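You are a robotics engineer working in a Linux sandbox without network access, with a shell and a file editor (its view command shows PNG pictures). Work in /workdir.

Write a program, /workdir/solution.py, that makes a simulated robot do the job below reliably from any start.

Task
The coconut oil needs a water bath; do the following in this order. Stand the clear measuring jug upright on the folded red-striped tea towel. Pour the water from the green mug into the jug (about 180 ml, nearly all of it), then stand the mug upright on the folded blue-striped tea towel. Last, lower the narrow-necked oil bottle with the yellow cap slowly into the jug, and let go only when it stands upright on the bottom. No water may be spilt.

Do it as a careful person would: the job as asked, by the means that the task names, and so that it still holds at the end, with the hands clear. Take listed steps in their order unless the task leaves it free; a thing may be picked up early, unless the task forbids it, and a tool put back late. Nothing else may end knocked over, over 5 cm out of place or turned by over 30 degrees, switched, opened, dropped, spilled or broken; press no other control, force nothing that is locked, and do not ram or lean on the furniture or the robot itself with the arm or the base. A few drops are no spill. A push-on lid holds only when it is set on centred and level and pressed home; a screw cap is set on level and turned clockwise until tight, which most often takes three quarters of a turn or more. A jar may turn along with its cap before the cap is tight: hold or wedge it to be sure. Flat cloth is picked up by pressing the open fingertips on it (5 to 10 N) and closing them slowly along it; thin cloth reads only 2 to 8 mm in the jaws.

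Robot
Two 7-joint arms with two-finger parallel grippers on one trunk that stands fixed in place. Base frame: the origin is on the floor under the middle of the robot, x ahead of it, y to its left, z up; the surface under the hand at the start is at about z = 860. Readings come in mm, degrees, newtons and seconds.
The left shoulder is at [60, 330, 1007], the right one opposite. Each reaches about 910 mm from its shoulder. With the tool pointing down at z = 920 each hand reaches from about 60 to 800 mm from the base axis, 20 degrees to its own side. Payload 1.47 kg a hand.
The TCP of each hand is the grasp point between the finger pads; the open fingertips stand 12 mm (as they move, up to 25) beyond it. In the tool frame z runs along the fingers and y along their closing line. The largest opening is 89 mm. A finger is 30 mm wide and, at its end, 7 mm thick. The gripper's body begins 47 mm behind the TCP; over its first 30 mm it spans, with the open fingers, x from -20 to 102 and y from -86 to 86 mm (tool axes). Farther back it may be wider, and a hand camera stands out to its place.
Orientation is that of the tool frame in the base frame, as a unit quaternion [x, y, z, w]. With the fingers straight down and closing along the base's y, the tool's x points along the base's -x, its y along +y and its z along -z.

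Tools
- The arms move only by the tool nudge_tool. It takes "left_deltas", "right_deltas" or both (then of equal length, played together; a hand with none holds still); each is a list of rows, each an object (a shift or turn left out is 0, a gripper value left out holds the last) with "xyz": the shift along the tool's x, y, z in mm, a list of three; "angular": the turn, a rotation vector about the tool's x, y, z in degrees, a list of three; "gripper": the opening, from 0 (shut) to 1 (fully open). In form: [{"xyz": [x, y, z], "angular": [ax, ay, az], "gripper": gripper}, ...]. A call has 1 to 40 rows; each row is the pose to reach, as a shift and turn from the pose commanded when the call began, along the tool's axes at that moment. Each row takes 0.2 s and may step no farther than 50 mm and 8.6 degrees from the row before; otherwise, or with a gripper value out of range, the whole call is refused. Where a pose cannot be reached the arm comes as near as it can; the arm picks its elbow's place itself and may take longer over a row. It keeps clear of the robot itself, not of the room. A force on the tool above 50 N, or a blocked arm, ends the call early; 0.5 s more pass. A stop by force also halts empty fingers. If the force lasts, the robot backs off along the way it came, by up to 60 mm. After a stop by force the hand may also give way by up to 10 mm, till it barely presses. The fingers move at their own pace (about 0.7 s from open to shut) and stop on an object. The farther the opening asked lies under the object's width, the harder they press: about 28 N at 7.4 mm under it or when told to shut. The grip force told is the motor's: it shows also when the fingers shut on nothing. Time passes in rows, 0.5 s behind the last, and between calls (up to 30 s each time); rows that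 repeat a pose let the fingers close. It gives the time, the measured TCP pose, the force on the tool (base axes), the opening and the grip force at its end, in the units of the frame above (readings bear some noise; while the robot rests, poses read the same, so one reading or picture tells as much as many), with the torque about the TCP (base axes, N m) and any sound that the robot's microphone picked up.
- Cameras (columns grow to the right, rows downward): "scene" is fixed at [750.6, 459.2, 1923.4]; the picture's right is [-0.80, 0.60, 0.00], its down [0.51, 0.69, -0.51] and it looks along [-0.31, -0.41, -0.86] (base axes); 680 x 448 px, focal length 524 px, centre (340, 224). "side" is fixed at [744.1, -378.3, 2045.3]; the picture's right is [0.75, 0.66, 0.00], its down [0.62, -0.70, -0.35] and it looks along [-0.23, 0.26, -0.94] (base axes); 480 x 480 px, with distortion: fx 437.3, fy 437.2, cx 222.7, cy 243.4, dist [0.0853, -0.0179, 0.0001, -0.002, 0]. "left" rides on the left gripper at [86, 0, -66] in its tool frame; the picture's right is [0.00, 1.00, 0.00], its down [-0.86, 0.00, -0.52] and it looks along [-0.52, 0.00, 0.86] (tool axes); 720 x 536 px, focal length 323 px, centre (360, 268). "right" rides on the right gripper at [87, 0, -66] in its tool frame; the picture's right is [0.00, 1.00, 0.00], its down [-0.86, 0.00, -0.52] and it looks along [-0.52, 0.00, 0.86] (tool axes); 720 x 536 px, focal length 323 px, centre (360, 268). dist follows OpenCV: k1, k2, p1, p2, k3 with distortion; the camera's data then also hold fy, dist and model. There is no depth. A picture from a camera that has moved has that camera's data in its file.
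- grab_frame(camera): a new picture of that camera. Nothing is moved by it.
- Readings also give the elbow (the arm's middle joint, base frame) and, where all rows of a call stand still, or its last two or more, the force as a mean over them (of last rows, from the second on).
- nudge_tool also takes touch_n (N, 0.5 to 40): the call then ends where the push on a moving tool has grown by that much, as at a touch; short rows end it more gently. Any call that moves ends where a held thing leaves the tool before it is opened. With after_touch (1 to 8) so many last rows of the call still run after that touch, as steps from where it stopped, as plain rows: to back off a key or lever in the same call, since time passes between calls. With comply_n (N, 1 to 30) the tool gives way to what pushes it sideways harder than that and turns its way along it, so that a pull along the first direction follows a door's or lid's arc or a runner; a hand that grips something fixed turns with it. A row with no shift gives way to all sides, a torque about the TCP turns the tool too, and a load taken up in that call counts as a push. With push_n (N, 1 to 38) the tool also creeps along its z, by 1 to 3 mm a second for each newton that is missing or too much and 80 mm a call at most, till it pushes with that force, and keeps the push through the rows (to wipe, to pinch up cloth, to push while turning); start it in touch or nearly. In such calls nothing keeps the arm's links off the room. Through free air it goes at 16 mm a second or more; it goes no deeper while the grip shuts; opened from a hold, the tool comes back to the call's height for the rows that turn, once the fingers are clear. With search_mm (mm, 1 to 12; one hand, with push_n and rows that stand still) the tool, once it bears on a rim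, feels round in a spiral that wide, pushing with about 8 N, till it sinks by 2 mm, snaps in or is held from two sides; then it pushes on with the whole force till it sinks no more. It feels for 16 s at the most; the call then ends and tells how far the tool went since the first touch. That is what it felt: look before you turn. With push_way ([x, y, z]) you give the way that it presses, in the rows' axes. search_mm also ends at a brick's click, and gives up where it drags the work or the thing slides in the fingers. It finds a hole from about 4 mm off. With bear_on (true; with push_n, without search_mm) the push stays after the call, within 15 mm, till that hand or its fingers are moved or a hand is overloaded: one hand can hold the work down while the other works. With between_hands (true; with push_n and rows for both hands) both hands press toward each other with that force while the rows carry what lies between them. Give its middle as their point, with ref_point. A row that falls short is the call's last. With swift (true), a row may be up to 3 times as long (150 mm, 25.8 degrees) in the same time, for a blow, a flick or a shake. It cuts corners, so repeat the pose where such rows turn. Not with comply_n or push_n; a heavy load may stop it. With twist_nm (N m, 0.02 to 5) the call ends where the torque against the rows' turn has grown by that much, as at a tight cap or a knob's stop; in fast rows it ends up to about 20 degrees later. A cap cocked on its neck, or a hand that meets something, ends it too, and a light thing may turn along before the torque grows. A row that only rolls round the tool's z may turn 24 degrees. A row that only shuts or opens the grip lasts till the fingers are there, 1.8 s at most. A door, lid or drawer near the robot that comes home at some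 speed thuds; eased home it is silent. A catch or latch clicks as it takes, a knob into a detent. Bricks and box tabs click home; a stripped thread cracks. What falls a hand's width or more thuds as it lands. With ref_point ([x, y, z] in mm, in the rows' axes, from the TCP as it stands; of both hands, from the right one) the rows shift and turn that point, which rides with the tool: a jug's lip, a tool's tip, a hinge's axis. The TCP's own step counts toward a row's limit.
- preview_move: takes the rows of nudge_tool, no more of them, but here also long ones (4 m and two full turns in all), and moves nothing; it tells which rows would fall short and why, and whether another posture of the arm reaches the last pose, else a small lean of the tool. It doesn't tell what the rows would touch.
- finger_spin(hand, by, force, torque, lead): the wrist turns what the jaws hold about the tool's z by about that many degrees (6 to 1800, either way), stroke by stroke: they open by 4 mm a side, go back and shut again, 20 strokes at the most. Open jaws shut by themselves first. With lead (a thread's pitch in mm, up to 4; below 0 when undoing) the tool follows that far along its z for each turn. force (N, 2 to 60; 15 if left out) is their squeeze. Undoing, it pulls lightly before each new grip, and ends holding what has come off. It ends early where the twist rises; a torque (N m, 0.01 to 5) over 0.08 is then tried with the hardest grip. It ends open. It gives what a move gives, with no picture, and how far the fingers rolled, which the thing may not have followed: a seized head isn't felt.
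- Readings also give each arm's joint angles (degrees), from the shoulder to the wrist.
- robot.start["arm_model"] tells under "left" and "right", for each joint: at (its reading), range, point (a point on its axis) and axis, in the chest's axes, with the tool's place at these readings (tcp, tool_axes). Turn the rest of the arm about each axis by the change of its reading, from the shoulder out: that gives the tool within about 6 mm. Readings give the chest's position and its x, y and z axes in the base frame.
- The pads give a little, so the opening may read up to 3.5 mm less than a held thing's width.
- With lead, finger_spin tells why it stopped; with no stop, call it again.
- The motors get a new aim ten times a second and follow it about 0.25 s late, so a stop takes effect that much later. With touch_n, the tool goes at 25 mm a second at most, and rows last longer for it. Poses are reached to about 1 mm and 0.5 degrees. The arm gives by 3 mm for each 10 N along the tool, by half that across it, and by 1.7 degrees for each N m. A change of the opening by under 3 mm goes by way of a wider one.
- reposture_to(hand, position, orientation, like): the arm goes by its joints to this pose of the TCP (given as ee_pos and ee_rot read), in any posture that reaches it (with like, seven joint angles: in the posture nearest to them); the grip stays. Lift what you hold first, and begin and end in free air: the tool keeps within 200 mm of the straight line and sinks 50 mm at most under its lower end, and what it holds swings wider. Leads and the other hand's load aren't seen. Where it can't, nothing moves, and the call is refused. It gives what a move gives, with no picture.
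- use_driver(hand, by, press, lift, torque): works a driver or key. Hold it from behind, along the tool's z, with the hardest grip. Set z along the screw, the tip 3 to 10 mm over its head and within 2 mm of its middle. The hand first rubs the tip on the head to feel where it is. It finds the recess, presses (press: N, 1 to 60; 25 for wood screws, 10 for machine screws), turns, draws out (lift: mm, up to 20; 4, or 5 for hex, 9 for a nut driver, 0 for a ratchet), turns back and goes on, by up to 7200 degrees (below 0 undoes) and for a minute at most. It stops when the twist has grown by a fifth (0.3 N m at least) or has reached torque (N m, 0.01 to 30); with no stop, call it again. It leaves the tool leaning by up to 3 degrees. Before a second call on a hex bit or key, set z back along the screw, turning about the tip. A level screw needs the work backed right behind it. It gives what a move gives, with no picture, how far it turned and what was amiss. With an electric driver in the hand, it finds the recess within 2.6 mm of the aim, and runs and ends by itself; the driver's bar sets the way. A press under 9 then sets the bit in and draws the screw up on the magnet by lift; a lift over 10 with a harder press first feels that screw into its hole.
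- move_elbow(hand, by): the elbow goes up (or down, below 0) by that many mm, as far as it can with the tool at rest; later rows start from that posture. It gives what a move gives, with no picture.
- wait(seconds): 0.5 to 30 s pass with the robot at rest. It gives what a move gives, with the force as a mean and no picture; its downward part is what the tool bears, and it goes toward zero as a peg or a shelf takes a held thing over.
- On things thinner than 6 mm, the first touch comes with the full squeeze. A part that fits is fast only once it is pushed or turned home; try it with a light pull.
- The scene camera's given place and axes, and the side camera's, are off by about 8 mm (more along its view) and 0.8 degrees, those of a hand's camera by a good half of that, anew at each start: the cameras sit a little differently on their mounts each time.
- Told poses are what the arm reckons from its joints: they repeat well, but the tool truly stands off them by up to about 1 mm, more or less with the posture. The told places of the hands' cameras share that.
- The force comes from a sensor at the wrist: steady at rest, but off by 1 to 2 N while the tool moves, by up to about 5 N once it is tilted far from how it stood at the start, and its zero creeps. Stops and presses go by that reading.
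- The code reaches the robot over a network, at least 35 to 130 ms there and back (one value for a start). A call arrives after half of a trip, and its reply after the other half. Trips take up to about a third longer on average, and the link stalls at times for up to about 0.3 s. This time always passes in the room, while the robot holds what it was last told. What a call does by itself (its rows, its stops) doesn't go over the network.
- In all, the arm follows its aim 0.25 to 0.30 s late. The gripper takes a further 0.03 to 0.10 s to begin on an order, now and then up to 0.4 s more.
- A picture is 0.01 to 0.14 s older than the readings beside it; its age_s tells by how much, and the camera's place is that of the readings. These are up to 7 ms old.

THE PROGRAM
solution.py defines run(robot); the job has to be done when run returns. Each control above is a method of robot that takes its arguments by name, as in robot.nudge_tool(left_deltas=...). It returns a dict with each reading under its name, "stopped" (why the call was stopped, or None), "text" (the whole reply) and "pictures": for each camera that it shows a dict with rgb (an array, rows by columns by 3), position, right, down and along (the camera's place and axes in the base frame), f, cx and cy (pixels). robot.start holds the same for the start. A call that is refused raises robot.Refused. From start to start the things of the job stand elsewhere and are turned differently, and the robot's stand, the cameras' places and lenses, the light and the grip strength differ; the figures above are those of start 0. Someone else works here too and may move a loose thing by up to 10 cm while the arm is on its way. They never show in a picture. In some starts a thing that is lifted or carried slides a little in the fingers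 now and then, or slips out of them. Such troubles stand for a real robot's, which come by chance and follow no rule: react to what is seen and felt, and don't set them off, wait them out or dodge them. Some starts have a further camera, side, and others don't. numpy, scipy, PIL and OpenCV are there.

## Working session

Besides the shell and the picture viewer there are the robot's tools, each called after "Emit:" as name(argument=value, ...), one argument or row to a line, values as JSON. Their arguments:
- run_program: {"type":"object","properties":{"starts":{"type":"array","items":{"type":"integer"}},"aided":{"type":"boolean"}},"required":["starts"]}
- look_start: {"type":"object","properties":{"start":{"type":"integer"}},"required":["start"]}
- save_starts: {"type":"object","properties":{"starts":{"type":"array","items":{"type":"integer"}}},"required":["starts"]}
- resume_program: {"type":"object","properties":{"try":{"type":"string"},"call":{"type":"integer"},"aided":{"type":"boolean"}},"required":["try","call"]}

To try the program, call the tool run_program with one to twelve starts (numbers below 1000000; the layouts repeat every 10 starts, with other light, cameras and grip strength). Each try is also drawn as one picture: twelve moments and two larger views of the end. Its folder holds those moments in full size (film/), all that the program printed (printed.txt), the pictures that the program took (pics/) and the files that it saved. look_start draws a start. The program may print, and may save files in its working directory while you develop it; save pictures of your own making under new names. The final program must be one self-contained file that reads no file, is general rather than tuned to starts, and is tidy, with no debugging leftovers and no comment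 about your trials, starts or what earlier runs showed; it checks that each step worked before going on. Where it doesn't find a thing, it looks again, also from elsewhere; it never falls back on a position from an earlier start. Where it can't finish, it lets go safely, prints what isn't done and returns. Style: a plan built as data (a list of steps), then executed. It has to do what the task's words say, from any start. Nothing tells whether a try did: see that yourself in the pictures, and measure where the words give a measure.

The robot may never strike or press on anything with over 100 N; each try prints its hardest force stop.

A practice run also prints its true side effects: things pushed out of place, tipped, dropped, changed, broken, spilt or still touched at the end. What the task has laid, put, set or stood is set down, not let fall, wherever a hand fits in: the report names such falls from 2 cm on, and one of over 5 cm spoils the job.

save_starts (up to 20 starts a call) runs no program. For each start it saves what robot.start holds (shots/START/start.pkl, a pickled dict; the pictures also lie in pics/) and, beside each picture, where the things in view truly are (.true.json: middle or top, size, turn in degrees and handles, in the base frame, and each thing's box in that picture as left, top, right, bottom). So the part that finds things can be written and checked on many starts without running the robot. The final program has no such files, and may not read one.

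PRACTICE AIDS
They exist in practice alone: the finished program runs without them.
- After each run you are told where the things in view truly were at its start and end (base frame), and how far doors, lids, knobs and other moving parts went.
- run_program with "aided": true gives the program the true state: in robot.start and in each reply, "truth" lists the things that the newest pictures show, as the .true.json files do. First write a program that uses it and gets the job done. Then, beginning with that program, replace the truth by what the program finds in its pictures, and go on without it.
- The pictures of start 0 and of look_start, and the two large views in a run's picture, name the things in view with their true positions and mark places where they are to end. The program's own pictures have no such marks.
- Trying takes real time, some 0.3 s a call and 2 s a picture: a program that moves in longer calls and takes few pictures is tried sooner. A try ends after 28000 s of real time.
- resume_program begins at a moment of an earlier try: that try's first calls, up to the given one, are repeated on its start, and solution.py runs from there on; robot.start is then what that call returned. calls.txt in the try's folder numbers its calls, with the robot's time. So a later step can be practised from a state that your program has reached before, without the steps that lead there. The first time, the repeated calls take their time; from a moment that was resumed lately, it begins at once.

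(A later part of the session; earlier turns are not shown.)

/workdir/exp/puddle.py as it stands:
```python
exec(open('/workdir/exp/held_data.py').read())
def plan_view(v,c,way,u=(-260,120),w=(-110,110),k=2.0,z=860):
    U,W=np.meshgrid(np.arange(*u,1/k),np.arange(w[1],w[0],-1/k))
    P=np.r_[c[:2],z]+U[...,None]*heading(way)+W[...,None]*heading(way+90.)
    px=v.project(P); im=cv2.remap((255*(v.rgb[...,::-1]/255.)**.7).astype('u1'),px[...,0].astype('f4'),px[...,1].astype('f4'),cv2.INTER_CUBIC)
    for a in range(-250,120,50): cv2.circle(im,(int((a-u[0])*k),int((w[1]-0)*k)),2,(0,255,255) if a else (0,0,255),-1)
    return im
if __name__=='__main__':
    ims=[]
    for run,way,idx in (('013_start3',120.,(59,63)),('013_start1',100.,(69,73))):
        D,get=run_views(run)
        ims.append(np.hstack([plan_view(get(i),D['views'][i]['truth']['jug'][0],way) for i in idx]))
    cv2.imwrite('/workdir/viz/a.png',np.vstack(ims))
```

```bash
cd /workdir && cat parts/60_job.py
```

```text
# ---------------------------------------------------------------- the robot at the counter

class Job:
    """What the robot knows of the counter, and the skills that the steps are made of."""

    def __init__(self, robot):
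        self.robot = robot
        readings = dict(robot.start)
        self.hands = [Hand(robot, side, readings) for side in ("left", "right")]
        self.things, self.towels, self.clutter = {}, {}, None
        self.nearest = None   # the least x at which something was seen lying on the counter
        self.taken = []       # places where something else was in the way of a thing being put aside
        self.pours = []       # the mug's loss of weight at each pour, in ml
        self.steepest = 0.0   # the mug's greatest tilt over the jug
        self.surveys, self.searches, self.looked_over = 0, 0, False

    def other(self, hand):
        return self.hands[self.hands[0] is hand]

    def held(self):
        return [thing for thing in self.things.values() if thing.holder]

    def free_hands(self):
        """The hands that hold nothing; the one that reaches farthest across comes first."""
        free = [hand for hand in self.hands if all(thing.holder is not hand for thing in self.held())]
        return sorted(free, key=lambda hand: hand.outward * hand.pose[1, 3])

    # ------------------------------------------------------------ seeing

    def view(self, hand):
        picture = self.robot.grab_frame(camera=hand.side)["pictures"][hand.side]
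        other = self.other(hand)
        balls = np.vstack([link_balls(other.chain.forward(other.joints[None])[1])[0] * (1, 1, 1, 0.85),
                           moved_balls(other.pose, hand_balls(other.width))])
        return View(picture, hand.mount, [placed(hand.pose, part) for part in finger_boxes(hand.width)], balls)

    def views(self):
        return [self.view(hand) for hand in self.hands]

    def masked(self, views, sought=None):
        """The views, less what other things hide of the sought one, or of the counter."""
        def hides(thing, view):
            if sought is None or thing is sought:
                return sought is None
            ranges = [np.linalg.norm((each.now[:3, 3] - view.origin)[:2]) for each in (thing, sought)]
            return bool(thing.holder) or ranges[0] < ranges[1] - 50

        return [view.behind([placed(thing.now, thing.shape.hull) for thing in self.things.values()
                             if hides(thing, view)]) for view in views]

    def level_at(self, frame):
        on_towel = any(np.abs(placed(np.linalg.inv(towel), frame[None, :3, 3])[0, :2]).max() < TOWEL_SIDE / 2
                       for towel in self.towels.values())
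        return COUNTER + TOWEL_THICKNESS * on_towel

    def spot(self, shape, views, area, level):
        """The best match for the shape standing in the area, on a towel or not, and its score."""
        frame, score = find_standing(views, shape, area, level)
        if abs(self.level_at(frame) - level) > 10:
            frame, score = find_standing(views, shape, area_around(frame, 40), self.level_at(frame))
        log('spot', shape.name, frame, score)
        return frame, score

    def update(self, thing, frame, views):
        """Takes the thing's new place, and tells how far that is from where it was."""
        before = thing.frame
        thing.seen_at(frame, views)
        distance, angle = gap(before, thing.frame)
        if distance > 20:
            self.clutter = self.clutter.without([thing])
        return distance + angle / 2

    def locate(self, thing, views, reach=135.0):
        """Finds the thing anew near its place, and tells how far it has moved."""
        views = self.masked(views, thing)
        frame, score = self.spot(thing.shape, views, area_around(thing.frame, reach), thing.frame[2, 3])
        if score < (0.3 if gap(frame, thing.frame)[0] < 15 else 0.47):
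            thing.seen = False
            raise Mishap(f"the {thing.shape.name} is not seen standing")
        return self.update(thing, frame, views)

    def glance(self, views):
        """Notes whatever the views plainly show at a new place."""
        for thing in self.things.values():
            if not thing.holder:
                seen = self.masked(views, thing)
                frame, score = self.spot(thing.shape, seen, area_around(thing.frame, 135), thing.frame[2, 3])
                if score > 0.55 and gap(frame, thing.frame)[0] > 15:
                    self.update(thing, frame, seen)
        for colour, before in self.towels.items():
            frame, score = find_towel(self.masked(views), colour, area_around(before, 120))
            log('towel', colour, frame, score)
            if score > 0.62 and gap(before, frame)[0] > 20:
                self.towels[colour] = frame

    def locate_towel(self, colour, views):
        """Tells whether the towel has been moved; if it seems so, it is measured anew from several places."""
        before = self.towels[colour]
        frame, score = find_towel(self.masked(views), colour, area_around(before, 120))
        log('towel', colour, frame, score)
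        if score > 0.2 and gap(before, frame)[0] < (16 if score > 0.5 else 24):
            return False
        for thing in self.held():
            self.carry(thing, at_height(thing.now, COUNTER + 170))
        views = self.look_round(before) + [self.view(thing.holder) for thing in self.held()]
        frame, score = find_towel(self.masked(views), colour, area_around(before, 200))
        log('towel', colour, frame, score)
        if score < 0.25:
            raise Mishap(f"the {colour} towel is not seen")
        self.towels[colour] = frame
        return gap(before, frame)[0] > 12

    def look_round(self, target):
        """Views of the target by each hand that is free, from other places each time."""
        views = []
        self.searches += 1
        for hand in self.free_hands():
            for ahead in (440.0, 300.0):
                self.watch(hand, target, *(thing.now for thing in self.held()), ahead=ahead + 30 * (self.searches % 3 - 1))
                views.append(self.view(hand))
        return views

    def check_grip(self, thing):
        """Measures how the thing sits in the fingers, and tells whether it has slid too far since they shut."""
        hand, shape = thing.holder, thing.shape
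        if shape is JUG:   # its holder's camera looks along its wall, and would not show a slide
            frame, score = find_slid(self.view(self.other(hand)), shape, hand.pose @ thing.gripped)
        else:
            frame, score = find_held(self.view(hand), shape, hand.pose @ thing.gripped, hand.pose)
        if score > (0.42 if shape is JUG else 0.6):
            thing.in_hand = np.linalg.inv(hand.pose) @ frame
        log('grip', thing, score, gap(np.linalg.inv(thing.gripped), np.linalg.inv(thing.in_hand)))
        return gap(np.linalg.inv(thing.gripped), np.linalg.inv(thing.in_hand))[0] > shape.play

    # ------------------------------------------------------------ moving

    def rehearsal(self, hand, width, *but):
        other = self.other(hand)
        balls = np.vstack([link_balls(other.chain.forward(other.joints[None])[1])[0, 3::2],
                           moved_balls(other.pose, np.array([(0, 0, -30, 75), (20, 0, -110, 85.0)]))])
        posts = [(x, y, radius, z - radius, z + radius) for x, y, z, radius in balls] + [STAND]
        posts += [post for thing in self.things.values() if thing.shape not in but and thing.holder is not hand
                  for post in posts_of(thing)]
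        return Rehearsal(hand.chain, width, self.clutter, posts)

    def watch(self, hand, target, *clear_of, ahead=340.0):
        """Takes the empty hand up, to its own side of the frames given, and turns its camera on the target."""
        least = np.clip(max([hand.outward * frame[1, 3] + 340 for frame in clear_of], default=0), 300, 560)
        goals = np.array([pose((ahead, hand.outward * side, 1280.0), pointing(azimuth, pitch, True)) for side, azimuth, pitch
                          in product(np.arange(least, 561, 130), range(-90, 91, 15), (10.0, 25.0, 40.0, 55.0, 70.0))])
        sight = unit(placed(np.linalg.inv(goals), target[None, :3, 3] + 70 * UP)[:, 0] - CAMERA_PLACE)
        slant = np.degrees(np.arccos(-(goals[:, 2, :3] * sight).sum(1)))
        q, miss = hand.chain.postures(goals)
        cost = (np.degrees(np.arccos(sight @ BEST_SIGHT)) + np.abs(slant - 35)) / 10 + 0.5 * np.abs(q[:, ::2]).sum(1) + miss
        likeliest = np.argsort(cost)[:80]
        goals, q, cost = goals[likeliest], q[likeliest], cost[likeliest]
        for lift in (0.0, 70.0, 140.0):
            hand.rise(HOVER + lift)
            price = cost + self.rehearsal(hand, FULL_WIDTH).swing(hand.joints, q)
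            if np.isfinite(price.min()):
                return hand.travel(goals[price.argmin()], q[price.argmin()])
        raise Mishap(f"the {hand.side} hand has no free way up")

    def plan_grasp(self, hand, thing, routes_for):
        """The grasp (in the thing's frame) and the posture over it from which the carry goes best."""
        grasps, cost = map(np.array, zip(*grasps_for(thing.shape)))
        tools = thing.frame @ grasps
        hovers = at_height(tools, np.maximum(tools[:, 2, 3] + 70, HOVER))
        high, miss = hand.chain.postures(hovers)
        cost = np.where(miss < 1.0, cost, np.inf) + self.rehearsal(hand, thing.shape.opening).swing(hand.joints, high)
        low, cost = self.rehearsal(hand, thing.shape.opening, thing.shape).follow(high, cost, tools[:, None])
        usable = [(number, routes_for(thing.frame, np.linalg.inv(grasps[number])))
                  for number in np.argsort(cost) if np.isfinite(cost[number])]
        usable = [each for each in usable if each[1] is not None][:16]
        if not usable:
            return None
        options = [(low[number], cost[number], np.linalg.inv(grasps[number]), routes) for number, routes in usable]
        price, option, route = price_routes(self.rehearsal(hand, thing.shape.jaws, thing.shape), thing.shape, options)
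        best = usable[option][0]
        log('grasp', hand.side, thing.shape.name, len(usable), price, tools[best], usable[option][1].choice[route])
        return (grasps[best], hovers[best], high[best]) if np.isfinite(price) else None

    def plan_carry(self, thing, routes_for):
        """The best route for the held thing as (way, ending, choice), or None."""
        hand, routes = thing.holder, routes_for(thing.now, thing.in_hand)
        if routes is None:
            return None
        price, _, best = price_routes(self.rehearsal(hand, hand.width), thing.shape,
                                      [(hand.joints, 0.0, thing.in_hand, routes)])
        log('carry', price, routes.choice[best], routes.way[best][0][2, 3])
        return (routes.way[best], routes.ending[best], routes.choice[best]) if np.isfinite(price) else None

    # ------------------------------------------------------------ handling

    def pick(self, thing, target, routes_for):
        """Takes the thing in a grasp that suits the routes to the target, lifts it and sees that it has come along."""
        for other in self.held():
            self.put_aside(other, other.holder)
        self.looked_over = False
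        middle = between(thing.frame, target, 0.3)[:3, 3]
        for hand in sorted(self.hands, key=lambda each: np.linalg.norm(each.chain.shoulder - middle)):
            self.watch(self.other(hand), target, target, thing.frame)
            self.watch(hand, thing.frame)
            views = self.views()
            self.locate(thing, views)
            self.glance(views)
            plan = self.plan_grasp(hand, thing, routes_for)
            if plan:
                break
        else:
            raise Mishap(f"no hand has a way to carry the {thing.shape.name}")
        grasp, hover, posture = plan
        hand.open_to(thing.shape.opening)
        hand.travel(hover, posture)
        above = thing.shape.height - grasp[2, 3] + 40
        for height in [above] * int(hover[2, 3] - thing.frame[2, 3] - grasp[2, 3] > above + 20) + [0.0]:
            if self.locate(thing, [self.view(hand)]) > 20:
                raise Mishap(f"the {thing.shape.name} has been moved")
            hand.go(at_height(thing.frame @ grasp, hand.pose[2, 3]), pace=GENTLE)
            if height:
                hand.go(shifted(thing.frame @ grasp, UP * height), pace=CARRY)
        if hand.move(thing.frame @ grasp, pace=GENTLE, touch_n=4.0):
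            raise Mishap(f"the fingers met something on their way to the {thing.shape.name}")
        hand.open_to(0.0)
        log('closed', hand.width, hand.read('grip_force'), hand.read('wrist_force'), hand.read('ft_torque'))
        if abs(hand.width - thing.shape.jaws) > min(6.0, 0.6 * thing.shape.jaws):
            raise Mishap(f"the fingers did not shut on the {thing.shape.name}")
        thing.holder = hand
        thing.in_hand = thing.gripped = np.linalg.inv(grasp)
        self.carry(thing, at_height(thing.now, CARRY_LEVEL), pace=GENTLE)
        if self.check_grip(thing):
            self.set_down(thing, thing.frame)
            raise Mishap(f"the {thing.shape.name} slid in the fingers")

    def carry(self, thing, *frames, pace=CARRY, **options):
        """Moves the held thing through the frames; tells whether a touch ended the move."""
        hand = thing.holder
        stopped = hand.move(*(frame @ np.linalg.inv(thing.in_hand) for frame in frames), pace=pace, **options)
        if stopped:
            hand.force()
        log('carried', bool(stopped), hand.width, thing)
        if hand.width < 0.45 * thing.shape.jaws:
            thing.left_at(self.level_at(thing.now))
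            raise Mishap(f"the {thing.shape.name} slipped out of the fingers")
        if stopped and "touch_n" not in options:
            raise Mishap(f"a move with the {thing.shape.name} was stopped: {stopped}")
        return bool(stopped)

    def set_down(self, thing, goal, leeway=25.0):
        """Lowers the thing slowly till it stands at the goal, lets go and lifts the hand away."""
        hand, top = thing.holder, thing.now[2, 3]
        self.carry(thing, at_height(goal, top), pace=GENTLE, touch_n=8.0)
        hanging = hand.force()[2]
        if not self.carry(thing, at_height(goal, min(top, goal[2, 3] + 10)), pace=GENTLE, touch_n=4.0):
            hanging = hand.force()[2]
            self.carry(thing, shifted(goal, -10 * UP), pace=CREEP, touch_n=3.0)
        for _ in range(5):
            if borne := hand.force()[2] > hanging + 1.2:
                break
            self.carry(thing, shifted(thing.now, -1.2 * UP), pace=CREEP)
        self.check_grip(thing)
        log('down', thing.now[2, 3] - goal[2, 3], borne)
        if not borne or thing.now[2, 3] > goal[2, 3] + leeway:
            self.taken.append(goal[:3, 3])
            self.carry(thing, at_height(thing.now, max(top, thing.now[2, 3] + 20)), pace=GENTLE)
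            raise Mishap(f"the {thing.shape.name} did not touch down where it should")
        thing.left_at(goal[2, 3])
        hand.open_to(thing.shape.opening)
        hand.move(shifted(hand.pose, 65 * UP), pace=GENTLE)
        hand.rise(HOVER)

    def put_aside(self, thing, *hands):
        """Stands the held thing on bare counter, where the hands reach it."""
        hand = thing.holder
        spots = grid(((self.nearest, 640.0), (-490.0, 491.0)), 35.0).reshape(-1, 2)
        spots = np.column_stack([spots, np.full(len(spots), COUNTER)])
        room = self.rehearsal(hand, hand.width).room(np.column_stack([spots + 30 * UP, np.zeros(len(spots))]))
        for towel in self.towels.values():
            room = np.minimum(room, np.abs(placed(np.linalg.inv(towel), spots)[:, :2]).max(1) - TOWEL_SIDE / 2 + 25)
        for place in self.taken:
            room = np.minimum(room, np.linalg.norm(spots - place, axis=1))
        reach = np.max([np.linalg.norm(spots - each.chain.shoulder, axis=1) for each in hands], axis=0)
        cost = np.where(room > 85, ((reach - 450).clip(0) / 90) ** 2 - room.clip(0, 150) / 30, np.inf)
        best = np.argsort(cost)[:12]
        route = self.plan_carry(thing, lambda start, _: standing_routes(start, spots[best], cost[best], 30.0))
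        if route is None:
            raise Mishap(f"there is no free place for the {thing.shape.name}")
        self.carry(thing, *route[0])
        self.check_grip(thing)
        self.set_down(thing, route[1][0])

    def recover(self):
        """After a mishap: empty hands open and go straight up."""
        for hand in self.free_hands():
            if hand.pose[2, 3] < HOVER + 30:
                hand.open_to(min(max(hand.width + 10, JUG.opening), FULL_WIDTH))
                hand.move(shifted(hand.pose, 60 * UP), pace=GENTLE)
                hand.rise(HOVER, pace=CARRY)

    def let_go(self):
        """Stands whatever is held on the counter, or else on what is below it, and lifts the hands."""
        for thing in self.held():
            with suppress(Mishap, self.robot.Refused):
                self.put_aside(thing, thing.holder)
        for thing in self.held():
            with suppress(Mishap, self.robot.Refused):
                self.set_down(thing, upright(at_height(thing.now, self.level_at(thing.now))), leeway=np.inf)
        self.recover()
```

```bash
cd /workdir && cat parts/70_steps.py dev/hooks.py; ls exp dev runs; cat exp/sum.sh exp/sw.py
```

```text
# ---------------------------------------------------------------- the steps

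def scan(job, hand, shift):
    """Calibrates the hand's camera on a round of pictures; gives some of them, and points on what they show."""
    rest, groups = hand.pose, []
    for group in SURVEY:
        groups.append([])
        for place, azimuth, pitch in group:
            hand.go(pose((place + shift) * (1, hand.outward, 1), pointing(hand.outward * azimuth, pitch, True)))
            groups[-1].append(job.view(hand))
    hand.go(rest)
    hand.mount, matches = calibrate(sum(groups, []))
    log('mount', hand.mount, matches)
    if matches < 150:
        raise Mishap(f"the {hand.side} camera could not be calibrated")
    return [group[0] for group in groups], [surface_points(*group) for group in groups if len(group) == 3]


def survey(job):
    """Calibrates both hand cameras, finds the things and maps the clutter round them."""
    for hand in job.hands:
        goal = pose((400.0, hand.outward * 380, 1290.0), pointing(0.0, 60.0, True))
        hand.travel(goal, hand.chain.postures(goal[None])[0][0])
    job.surveys += 1
    scans = [scan(job, hand, SURVEY_SHIFTS[(job.surveys - 1) % len(SURVEY_SHIFTS)]) for hand in job.hands]
    overview, points = (sum(part, []) for part in zip(*scans))
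    for colour in ("red", "blue"):
        job.towels[colour], score = find_towel(overview, colour, WORK_AREA)
        log('towel', colour, job.towels[colour], score)
        if score < 0.4:
            raise Mishap(f"the {colour} towel was not found")
    for shape in (JUG, MUG, BOTTLE):
        frame, score = job.spot(shape, overview, WORK_AREA, COUNTER)
        if score < 0.47:
            raise Mishap(f"the {shape.name} was not found")
        job.things[shape] = Thing(shape, frame)
        job.things[shape].seen_at(frame, overview)
    job.nearest = min(frame[0, 3] for frame in [*job.towels.values(), *(thing.frame for thing in job.things.values())])
    job.clutter = Clutter(np.vstack(points)).without(job.things.values())
    log('points', job.clutter.points)


def has_surveyed(job):
    return job.clutter is not None


def search(job):
    """Looks from elsewhere for whatever has not been seen since it was let go or missed."""
    for thing in job.things.values():
        if not (thing.seen or thing.holder):
            try:
                job.locate(thing, job.look_round(thing.frame), reach=250.0)
            except Mishap:
                for held in job.held():
                    job.put_aside(held, held.holder)
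                raise


def knows_places(job):
    return all(thing.seen or thing.holder for thing in job.things.values())


def stand_on_towel(job, shape, colour):
    thing = job.things[shape]

    def routes_for(start, _):
        return standing_routes(start, [job.towels[colour][:3, 3]], [0.0], 30.0)

    if thing.holder and (job.check_grip(thing) or job.plan_carry(thing, routes_for) is None):
        job.put_aside(thing, *job.hands)
    if not thing.holder:
        job.pick(thing, job.towels[colour], routes_for)
    job.glance(job.views())
    route = job.plan_carry(thing, routes_for)
    if route is None:
        raise Mishap(f"there is no way to the {colour} towel")
    job.carry(thing, *route[0])
    job.check_grip(thing)
    if job.locate_towel(colour, job.views()):
        raise Mishap(f"the {colour} towel has been moved")
    job.set_down(thing, pose(job.towels[colour][:3, 3], route[1][0][:3, :3]))
    job.locate(thing, job.views())


def stands_on_towel(job, shape, colour):
    thing = job.things[shape]
    return not thing.holder and gap(thing.frame, job.towels[colour])[0] < 30


def bring_over(job, thing, vessel, routes_for):
    """Takes the thing to above the vessel, and gives the route that it came by."""
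    if not thing.holder:
        job.pick(thing, vessel.frame, routes_for)
    views = job.views()
    job.glance(views)
    if job.locate(vessel, views) < 20:
        route = job.plan_carry(thing, routes_for)
        if route is None:
            job.put_aside(thing, *job.hands)
            raise Mishap(f"there is no way for the {thing.shape.name} to the {vessel.shape.name}")
        job.carry(thing, *route[0][:-1])
        if job.check_grip(thing):
            job.put_aside(thing, thing.holder)
            raise Mishap(f"the {thing.shape.name} slid in the fingers")
        job.carry(thing, *route[0][-2:])
        if job.locate(vessel, job.views()) < 20:
            return route
    raise Mishap(f"the {vessel.shape.name} has been moved")


def pour(job, source, vessel):
    """Tips the mug about its lip, and weighs it before and after."""
    mug, jug = job.things[source], job.things[vessel]
    way, _, choice = bring_over(job, mug, jug, lambda start, in_hand: pouring_routes(start, in_hand, jug.frame))
    hand = mug.holder

    def tipped(*tilts, higher=0.0):
        return shifted(pouring_frames(jug.frame, *choice, tilts), UP * higher)

    if job.check_grip(mug):
        job.put_aside(mug, hand)
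        raise Mishap("the mug slid in the fingers")
    job.carry(mug, *tipped(0.0), pace=GENTLE)
    weighing, full = hand.pose, hand.force(2.0)
    job.carry(mug, *tipped(*DRY_TILTS))
    job.check_grip(mug)
    if job.locate(jug, [job.view(job.other(hand))]) > 20:
        raise Mishap("the jug has been moved")
    job.carry(mug, *tipped(DRY_TILTS[-1]), pace=GENTLE)
    job.carry(mug, *tipped(*WET_TILTS), pace=POURING, swift=True)
    hand.force()
    job.check_grip(mug)
    for further in tipped(106.0, 103.0, 100.0, higher=8.0):   # its weight may have swung it back between the pads
        if lean(mug.now) < 99.0 and hand.reaches((further @ np.linalg.inv(mug.in_hand))[None], 2.0)[0]:
            job.carry(mug, further, pace=POURING, swift=True)
            job.check_grip(mug)
    hand.force(2.0)
    job.steepest = max(job.steepest, lean(mug.now))
    job.carry(mug, *tipped(*(DRY_TILTS + WET_TILTS)[-2:0:-1], higher=15.0), shifted(weighing, 25 * UP) @ mug.in_hand)
    job.pours.append((hand.force(2.0) - full)[2] / 0.00981)
    log('poured', job.pours, job.steepest)
    job.check_grip(mug)
    job.carry(mug, *shifted(way[:2:-1], 10 * UP), way[2])


def has_poured(job, source, vessel):
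    """The mug was seen tipped well past level; it lost the water's weight, or was tipped a second time."""
    return job.steepest > 96.0 and (sum(job.pours) > 0.7 * WATER_ML or len(job.pours) > 1)


def lower_into(job, shape, vessel):
    bottle, jug = job.things[shape], job.things[vessel]

    def routes_for(start, _):
        return standing_routes(start, [jug.frame[:3, 3] + UP * JUG_FLOOR], [0.0], JUG.height + 30, range(-90, 91, 30))

    _, ending, _ = bring_over(job, bottle, jug, routes_for)
    job.check_grip(bottle)
    job.set_down(bottle, pose(jug.frame[:3, 3] + UP * JUG_FLOOR, ending[0][:3, :3]))
    job.locate(bottle, job.views())


def stands_in(job, shape, vessel):
    bottle, jug = job.things[shape], job.things[vessel]
    return not bottle.holder and gap(bottle.frame, jug.frame)[0] < 25


def look_over(job):
    """Takes the hands clear and looks whether everything still stands where it was put."""
    for hand in job.free_hands():
        job.watch(hand, max((thing.frame for thing in job.things.values()), key=lambda frame: hand.outward * frame[1, 3]))
    views = job.views()
    for thing in job.things.values():
        job.locate(thing, views)
    job.looked_over = True


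def has_looked_over(job):
    return job.looked_over


@dataclass(frozen=True)
class Step:
    words: str
    do: callable
    holds: callable
    on: tuple = ()


PLAN = [
    Step("find the things", survey, has_surveyed),
    Step("look for what is missing", search, knows_places),
    Step("stand the jug on the red towel", stand_on_towel, stands_on_towel, (JUG, "red")),
    Step("pour the mug's water into the jug", pour, has_poured, (MUG, JUG)),
    Step("stand the mug on the blue towel", stand_on_towel, stands_on_towel, (MUG, "blue")),
    Step("lower the bottle into the jug", lower_into, stands_in, (BOTTLE, JUG)),
    Step("take the hands clear and look it all over", look_over, has_looked_over),
]


def run(robot):
    """Works on the first step of the plan that does not hold, until all of them do."""
    job, tries = Job(robot), Counter()
    while step := next((step for step in PLAN if not step.holds(job, *step.on)), None):
        tries[step] += 1
        if tries[step] > 8:
            job.let_go()
            print("Not done: " + "; ".join(left.words for left in PLAN[PLAN.index(step):]))
            return
        try:
            log('STEP', step.words)
            step.do(job, *step.on)
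        except (Mishap, robot.Refused) as trouble:
            print(f"{step.words}: {trouble}")
            job.recover()
    print("All is done.")


# ---------------------------------------------------------------- DEV ONLY
import pickle as _pk, time as _time, traceback as _tb
_print, _LOG = print, open('log.txt', 'w')
def _w(*a): _print(*a, file=_LOG, flush=True)
def print(*a): _print(*a); _w('>>>', *a)
np.set_printoptions(precision=1, suppress=True, linewidth=170)
_D = dict(views=[], truth={}, t=0.0, calls=0, job=None, t0=_time.time())
def _truth(T):
    o = {}
    for x in T or []:
        n = x['name']
        if n == 'folded tea towel': n = 'red' if x['centre'][1] < 150 else 'blue'
        n = {'measuring jug': 'jug', 'oil bottle': 'bottle', 'jug': None}.get(n, n)
        if n in ('jug', 'mug', 'bottle', 'red', 'blue'):
            off = {'jug': 15, 'mug': 19}.get(n, 0)
            o[n] = (np.r_[x['centre'][:2], x['foot_top_z'][0]] - off * heading(x['yaw']), x['yaw'], x['tilt'], np.array(x['centre']))
    return o
def _f(a):
    if isinstance(a, Thing):
        c = placed(a.now, np.array([[{'jug': 15, 'mug': 19}.get(a.shape.name, 0), 0, {'jug': 72.5, 'mug': 47.5, 'bottle': 100.5}[a.shape.name]]]))[0]
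        t = _D['truth'].get(a.shape.name)
        tilt = np.degrees(np.arccos(np.clip(a.now[2, 2], -1, 1)))
        return f"{a.shape.name} foot {a.now[:3, 3].round()} tilt {tilt:.0f}" + (f" | true-est {t[3] - c} tilt {t[2]}" if t else '')
    if isinstance(a, np.ndarray) and a.shape == (4, 4):
        if a[2, 2] > 0.99: return f"{a[:3, 3]} yaw {bearing(a[:3, 0]):.0f}"
        return f"{a[:3, 3]} az {bearing(np.cross(a[:3,1],UP)):.0f} pitch {np.degrees(np.arcsin(np.clip(-a[2, 2], -1, 1))):.0f}"
    return f"{a:.2f}" if isinstance(a, float) else str(a)
def log(tag, *a):
    if tag == 'points': _D['points'] = a[0].astype('f4'); return
    if tag == 'snap':
        if _D['truth']: a[0].views()
        return
    extra = ''
    if tag in ('spot', 'handle', 'towel') and a[0] in _D['truth']:
        t = _D['truth'][a[0]]; extra = f"ERR {a[1][:3, 3] - t[0]}" + (f" yaw {wrapped(bearing(a[1][:3, 0]) - t[1]):.0f}" if tag == 'handle' else '') + (f" TILT {t[2]}" if t[2] else '')
    _w(f"[{_D['t']:.0f}s #{_D['calls']} v{len(_D['views'])}]", tag, *map(_f, a), extra)
class _Spy:
    def __init__(s, r): s.r = r; s.start = r.start; s.Refused = r.Refused
    def __getattr__(s, n):
        def f(**k):
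            out = getattr(s.r, n)(**k); _D['calls'] += 1
            if out.get('truth'):
                new = _truth(out['truth'])
                for name, t in new.items():
                    old = _D['truth'].get(name); held = any(x.holder and x.shape.name == name for x in _D['job'].things.values())
                    if old is not None and not held and np.linalg.norm(old[0] - t[0]) > 4: _w(f"   TRUTH #{_D['calls']} {name} {old[0]} -> {t[0]} yaw {old[1]} -> {t[1]} tilt {t[2]}")
                _D['truth'].update(new)
            _D['t'] = out.get('time_s', _D['t'])
            for key in out:
                if not key.startswith(('left_', 'right_', 'chest', 'time_s', 'text', 'stopped', 'pictures', 'truth', 'taken', 'left joints', 'right joints')): _w(f"   NOTE #{_D['calls']}", key, out[key])
            if out['stopped']: _w(f"   STOP #{_D['calls']}", out['stopped'].replace("the force on the tool changed by as much as was asked; the commanded pose now lies on the row's line, as far along as the tool got", 'touch'))
            return out
        return f
_view, _init, _run = Job.view, Job.__init__, run
def _v(job, hand):
    v = _view(job, hand)
    _D['views'].append(dict(picture={**v.picture, 'rgb': None}, call=_D['calls'], side=hand.side, boxes=list(v.boxes), balls=v.balls, T=hand.pose, width=hand.width, truth=dict(_D['truth']), t=_D['t'],
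        things={s.name: (x.now, x.holder.side if x.holder else None) for s, x in job.things.items()}, towels=dict(job.towels), gripped={s.name: x.gripped for s, x in job.things.items()}))
    return v
def _i(job, robot): _init(job, robot); _D['job'] = job
Job.view, Job.__init__ = _v, _i
def run(robot):
    _D["truth"].update(_truth(robot.start.get("truth")))
    try: _run(_Spy(robot))
    except Exception: print(_tb.format_exc())
    _pk.dump(dict(views=_D['views'], points=_D.get('points'), mount={h.side: h.mount for h in _D['job'].hands}, start={k: v for k, v in robot.start.items() if k != 'pictures'}), open('dev.pkl', 'wb'))
    print('real', round(_time.time() - _D['t0']), 'cpu', round(_time.process_time()), 'MB', __import__('resource').getrusage(0).ru_maxrss // 1024)
dev:
__pycache__
base.py
basic.py
faults.py
hooks.py
kin.py
ov.py
resume.py
rv.py

exp:
cast.py
e1.py
e2.py
e3.py
e4.py
grips.py
h1.py
h10.py
h11.py
h12.py
h13.py
h2.py
h3.py
h4.py
h5.py
h6.py
h7.py
h8.py
h9.py
held_data.py
mem.py
pud2.py
pud3.py
puddle.py
sum.sh
sw.py
tickets
tw.py
variants.txt

runs:
002_start0
003_start2
004_start1
004_start2
004_start4
005_start1
005_start2
006_start2
007_start2
008_start1
008_start2
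009_start1
009_start2
010_start2
011_start2
012_start2
013_start0
013_start1
013_start3
013_start4
013_start5
013_start6
014_start103
014_start113
014_start123
014_start23
014_start3
014_start33
014_start43
014_start53
014_start63
014_start73
014_start83
014_start93
015_start10
015_start11
015_start12
015_start13
015_start14
015_start15
015_start16
015_start17
015_start18
015_start19
016_start10
017_start10
018_start10
018_start12
018_start13
018_start14
018_start21
018_start25
018_start26
018_start27
018_start28
018_start29
019_start30
019_start31
019_start32
019_start33
019_start34
019_start35
019_start36
019_start37
019_start38
019_start39
#!/bin/bash
# events of a batch
for d in /workdir/runs/$1_*; do echo "== $(basename $d)"; grep " grip \|TRUTH\|>>>\|poured\|NOTE\|STOP\|Error\|File" $d/log.txt | grep -v "touch$" | sed 's/np.float64//g; s/ \+/ /g; s/foot //; s/true-est/te/' | python3 -c "
import sys,re
last=0
for l in sys.stdin:
    if ' grip ' in l:
        m=re.search(r'\(\(([\d.e-]+)\), \(([\d.e-]+)\)\)',l); d,a=float(m[1]),float(m[2])
        t=re.search(r'te \[(.*?)\]',l); te=[abs(float(x)) for x in t[1].split()] if t else [0]
        if d-last>5.5 or max(te)>6: print(l[:m.start()],round(d,1),round(a,1))
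        last=d
    elif 'All is done' not in l: print(l[:135].rstrip())
"; done
import glob,re,sys
rows=[]
for d in sorted(sum((glob.glob(f'/workdir/runs/{p}_*') for p in sys.argv[1:]),[])):
    L=open(d+'/log.txt').read().replace('np.float64','').split('\n'); g=None
    for i,l in enumerate(L):
        if 'handle mug' in l: yaw=float(re.search(r'yaw (\S+)',l)[1]); ye=float(l.split('yaw')[-1].split()[0])
        if 'grasp' in l and 'mug' in l: m=re.search(r'az (\S+) pitch (\S+)',l); g=((float(m[1])-yaw+180)%360-180,m[2])
        if ' closed ' in l: c=l.split('closed')[1].split()[:2]; ye_=ye if g else 0
        m=re.search(r'carried False (\S+) mug .* tilt 10[6-9] \|.* tilt (\d+)',l)
        if m and 'tilt 30' in L[i-1]: rows.append((g[1],round(g[0]),ye_,c[0],c[1],108-int(m[2]),d[-11:]))
for r in sorted(rows): print(*r)
```

```bash
cd /workdir && python3 exp/sw.py 013 014 015 018 019; cat exp/held_data.py; cat dev/resume.py; cat exp/pud3.py; cat /tmp/sub.py
```

```text
55 -180 -1.0 77.20 28.0 4 019_start35
55 -180 -1.0 77.50 28.0 10 /013_start4
55 -180 0.0 77.10 23.2 32 018_start28
55 -180 0.0 77.10 28.1 0 018_start10
55 -180 0.0 77.10 28.4 0 015_start10
55 -180 -0.0 77.20 28.1 7 018_start29
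55 -180 0.0 77.30 22.7 30 019_start38
55 -180 0.0 77.50 28.3 5 019_start30
55 -180 1.0 77.20 21.2 5 019_start39
55 -180 1.0 77.20 28.1 4 018_start14
55 -180 1.0 77.20 28.4 3 015_start19
55 -179 -2.0 77.50 27.1 1 015_start18
55 -150 2.0 78.40 27.3 2 019_start34
55 -45 1.0 78.80 27.8 6 015_start11
55 -45 1.0 78.90 27.3 5 018_start21
55 -45 1.0 78.90 27.7 3 019_start31
55 79 1.0 77.00 28.1 1 014_start23
55 79 1.0 77.10 27.8 13 /014_start3
55 79 1.0 77.20 22.4 5 014_start93
55 79 1.0 77.20 27.4 2 14_start103
55 79 1.0 77.20 27.5 12 014_start33
55 79 1.0 77.20 28.0 4 014_start53
55 79 1.0 77.30 22.3 15 014_start83
55 79 1.0 77.30 23.1 2 14_start113
55 79 1.0 77.30 28.0 6 014_start73
55 149 2.0 77.50 28.3 4 018_start27
55 149 2.0 78.00 28.0 1 015_start17
55 179 -1.0 77.30 28.2 7 019_start36
55 179 0.0 77.20 27.6 0 015_start16
55 179 -0.0 77.20 27.6 4 018_start13
55 179 -0.0 77.20 28.1 1 018_start26
55 179 0.0 77.30 27.7 6 019_start32
55 179 0.0 77.30 28.2 3 018_start12
55 179 -0.0 77.60 28.5 21 019_start33
65 166 0.0 78.80 27.6 11 015_start15
65 166 0.0 78.80 27.7 20 018_start25
65 166 0.0 78.90 27.6 51 019_start35
import sys; sys.path[:0]=['/workdir','/workdir/dev']
from base import *
def log(*a): pass
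exec(load('00','10','20','30')); exec(open('/workdir/dev/rv.py').read())
SH={'jug':JUG,'mug':MUG,'bottle':BOTTLE}
def held_cases(runs,name):
    out=[]
    for run in runs:
        D,get=run_views(run); V=D['views']
        for i,m in enumerate(V):
            if name not in m['things'] or 'gripped' not in m: continue
            F,h=m['things'][name]
            if h!=m['side'] or name not in m['truth']: continue
            if i and V[i-1]['side']==h and abs(V[i-1]['t']-m['t'])<0.8: continue
            if i>1 and V[i-2]['side']==h and abs(V[i-2]['t']-m['t'])<0.8: continue
            other=[j for j in range(max(i-3,0),min(i+4,len(V))) if V[j]['side']!=h and abs(V[j]['t']-m['t'])<1.0]
            out.append(dict(run=run,i=i,j=other[0] if other else None,get=get,m=m,nominal=m['T']@m['gripped'][name],truth=m['truth'][name]))
    return out
def centre(name,F): return placed(F,np.array([[{'jug':15,'mug':19}.get(name,0),0,{'jug':72.5,'mug':47.5,'bottle':100.5}[name]]]))[0]
def tilt(F): return np.degrees(np.arccos(np.clip(F[2,2],-1,1)))

def _restore(robot, name, view, poured=0.0):
    D = _pk.load(open(f'/workdir/runs/{name}/dev.pkl', 'rb')); m = D['views'][view]
    robot.start = {**D['start'], **robot.start}
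    _D['truth'] = {**m['truth'], **_truth(robot.start.get('truth'))}
    def init(job, robot):
        _init(job, robot); _D['job'] = job
        H = {h.side: h for h in job.hands}
        for s in H: H[s].mount = D['mount'][s]
        job.towels = dict(m['towels']); job.pours = [poured] * (poured > 0); job.clutter = Clutter(D['points']); job.nearest = 424.0; _D['points'] = D['points']
        for sh in (JUG, MUG, BOTTLE):
            F, h = m['things'][sh.name]; t = m['truth'][sh.name]
            job.things[sh] = x = Thing(sh, pose(F[:3, 3], turn(UP, t[1])), H.get(h), m['gripped'][sh.name], m['gripped'][sh.name], not h)
            x.evidence = handle_belief(x.frame, 3.0)
    Job.__init__ = init
exec(open('/workdir/exp/puddle.py').read().split('if __name__')[0])
import glob,os,re
runs=sorted(os.path.basename(p) for p in glob.glob(f'/workdir/runs/{sys.argv[1]}_*'))
ims=[]
for run in runs:
    txt=open(f'/workdir/runs/{run}/log.txt').read()
    if 'poured' not in txt or not os.path.exists(f'/workdir/runs/{run}/dev.pkl'): continue
    D,get=run_views(run); V=D['views']
    pre=txt[:txt.index(' poured ')]
    way=float(re.findall(r'carry \S+ \(\S+, (\d+), ',pre)[-1]); n=int(re.search(r'v(\d+)\] poured',txt).group(1))
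    c=V[n]['things']['jug'][0][:3,3]
    P=np.array([np.r_[c[:2],860]+u*heading(way)+w*heading(way+90.) for u in range(-230,-69,20) for w in (-40,0,40)])
    def merit(i):
        v=get(i); hulls=[placed(F,SH[k].hull) for k,(F,h) in V[i]['things'].items()]
        ahead=((P-v.origin)@v.axes[:,2]>0)
        return (sample(v.behind(hulls).clear,v.project(P))*ahead).mean()**3/np.linalg.norm(v.origin-P.mean(0))
    best=sorted(range(n+1,len(V)),key=merit)[-1]
    im=plan_view(get(best),c,way,u=(-270,60),w=(-95,95),k=1.5)
    cv2.putText(im,f'{run} v{best} '+re.search(r'poured \[\D*(\d+)',txt.replace('float64','')).group(1)+' ml',(5,18),0,.55,(0,255,255),1)
    ims.append(im)
while len(ims)%3: ims.append(0*ims[0])
cv2.imwrite('/workdir/viz/a.png',np.vstack([np.hstack(ims[i:i+3]) for i in range(0,len(ims),3)]))
def sub(path, old, new):
    path='/workdir/parts/'+path if not path.startswith('/') else path
    s=open(path).read(); assert s.count(old)==1,(path,old,s.count(old)); open(path,'w').write(s.replace(old,new))
```

```bash
cd /workdir && python3 exp/pud3.py 019; grep -n "grasp\|poured\|>>>" runs/019_start35/log.txt | cut -c1-220
```

```text
1:>>> VARIANT {'offtowel': 'bottle'}
23:[85s #48 v18] grasp left jug 16 0.46 [407.8 195.3 982. ] az 164 pitch 86 (0, 0) 
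59:[139s #86 v31] grasp right mug 16 8.54 [ 520.8 -568.8  928.2] az 119 pitch 65 (np.float64(165.00000000000003), 140, 40.0) 
94:[193s #118 v43] poured [np.float64(121.30479102956173)] 108.12 
119:>>> pour the mug's water into the jug: the mug slid in the fingers
133:[261s #159 v55] grasp right mug 16 5.61 [ 454.8 -344.6  932.6] az -177 pitch 55 (np.float64(180.0), 160, 26.0) 
168:[314s #191 v67] poured [np.float64(121.30479102956173), np.float64(120.2854230377166)] 108.12 
192:[363s #217 v73] grasp left mug 16 0.45 [394.8 106.5 923.1] az 160 pitch 75 (0, 0) 
227:[424s #258 v86] grasp right bottle 16 12.20 [ 729.8  -99.2 1064. ] az -180 pitch 50 (0, 0) 
233:>>> lower the bottle into the jug: INJECTED jug off towel
252:[483s #290 v93] grasp right jug 16 0.33 [ 380.6 -116.9  999. ] az -108 pitch 86 (0, 0) 
275:>>> INJECT towel back
290:[551s #342 v110] grasp right jug 16 0.33 [330.5  33.8 982. ] az -89 pitch 86 (0, 0) 
325:[606s #383 v123] grasp right bottle 16 2.27 [ 392.1 -351.3 1060. ] az 120 pitch 90 (0, 0) 
363:>>> All is done.
364:>>> real 2553 cpu 39 MB 390
```

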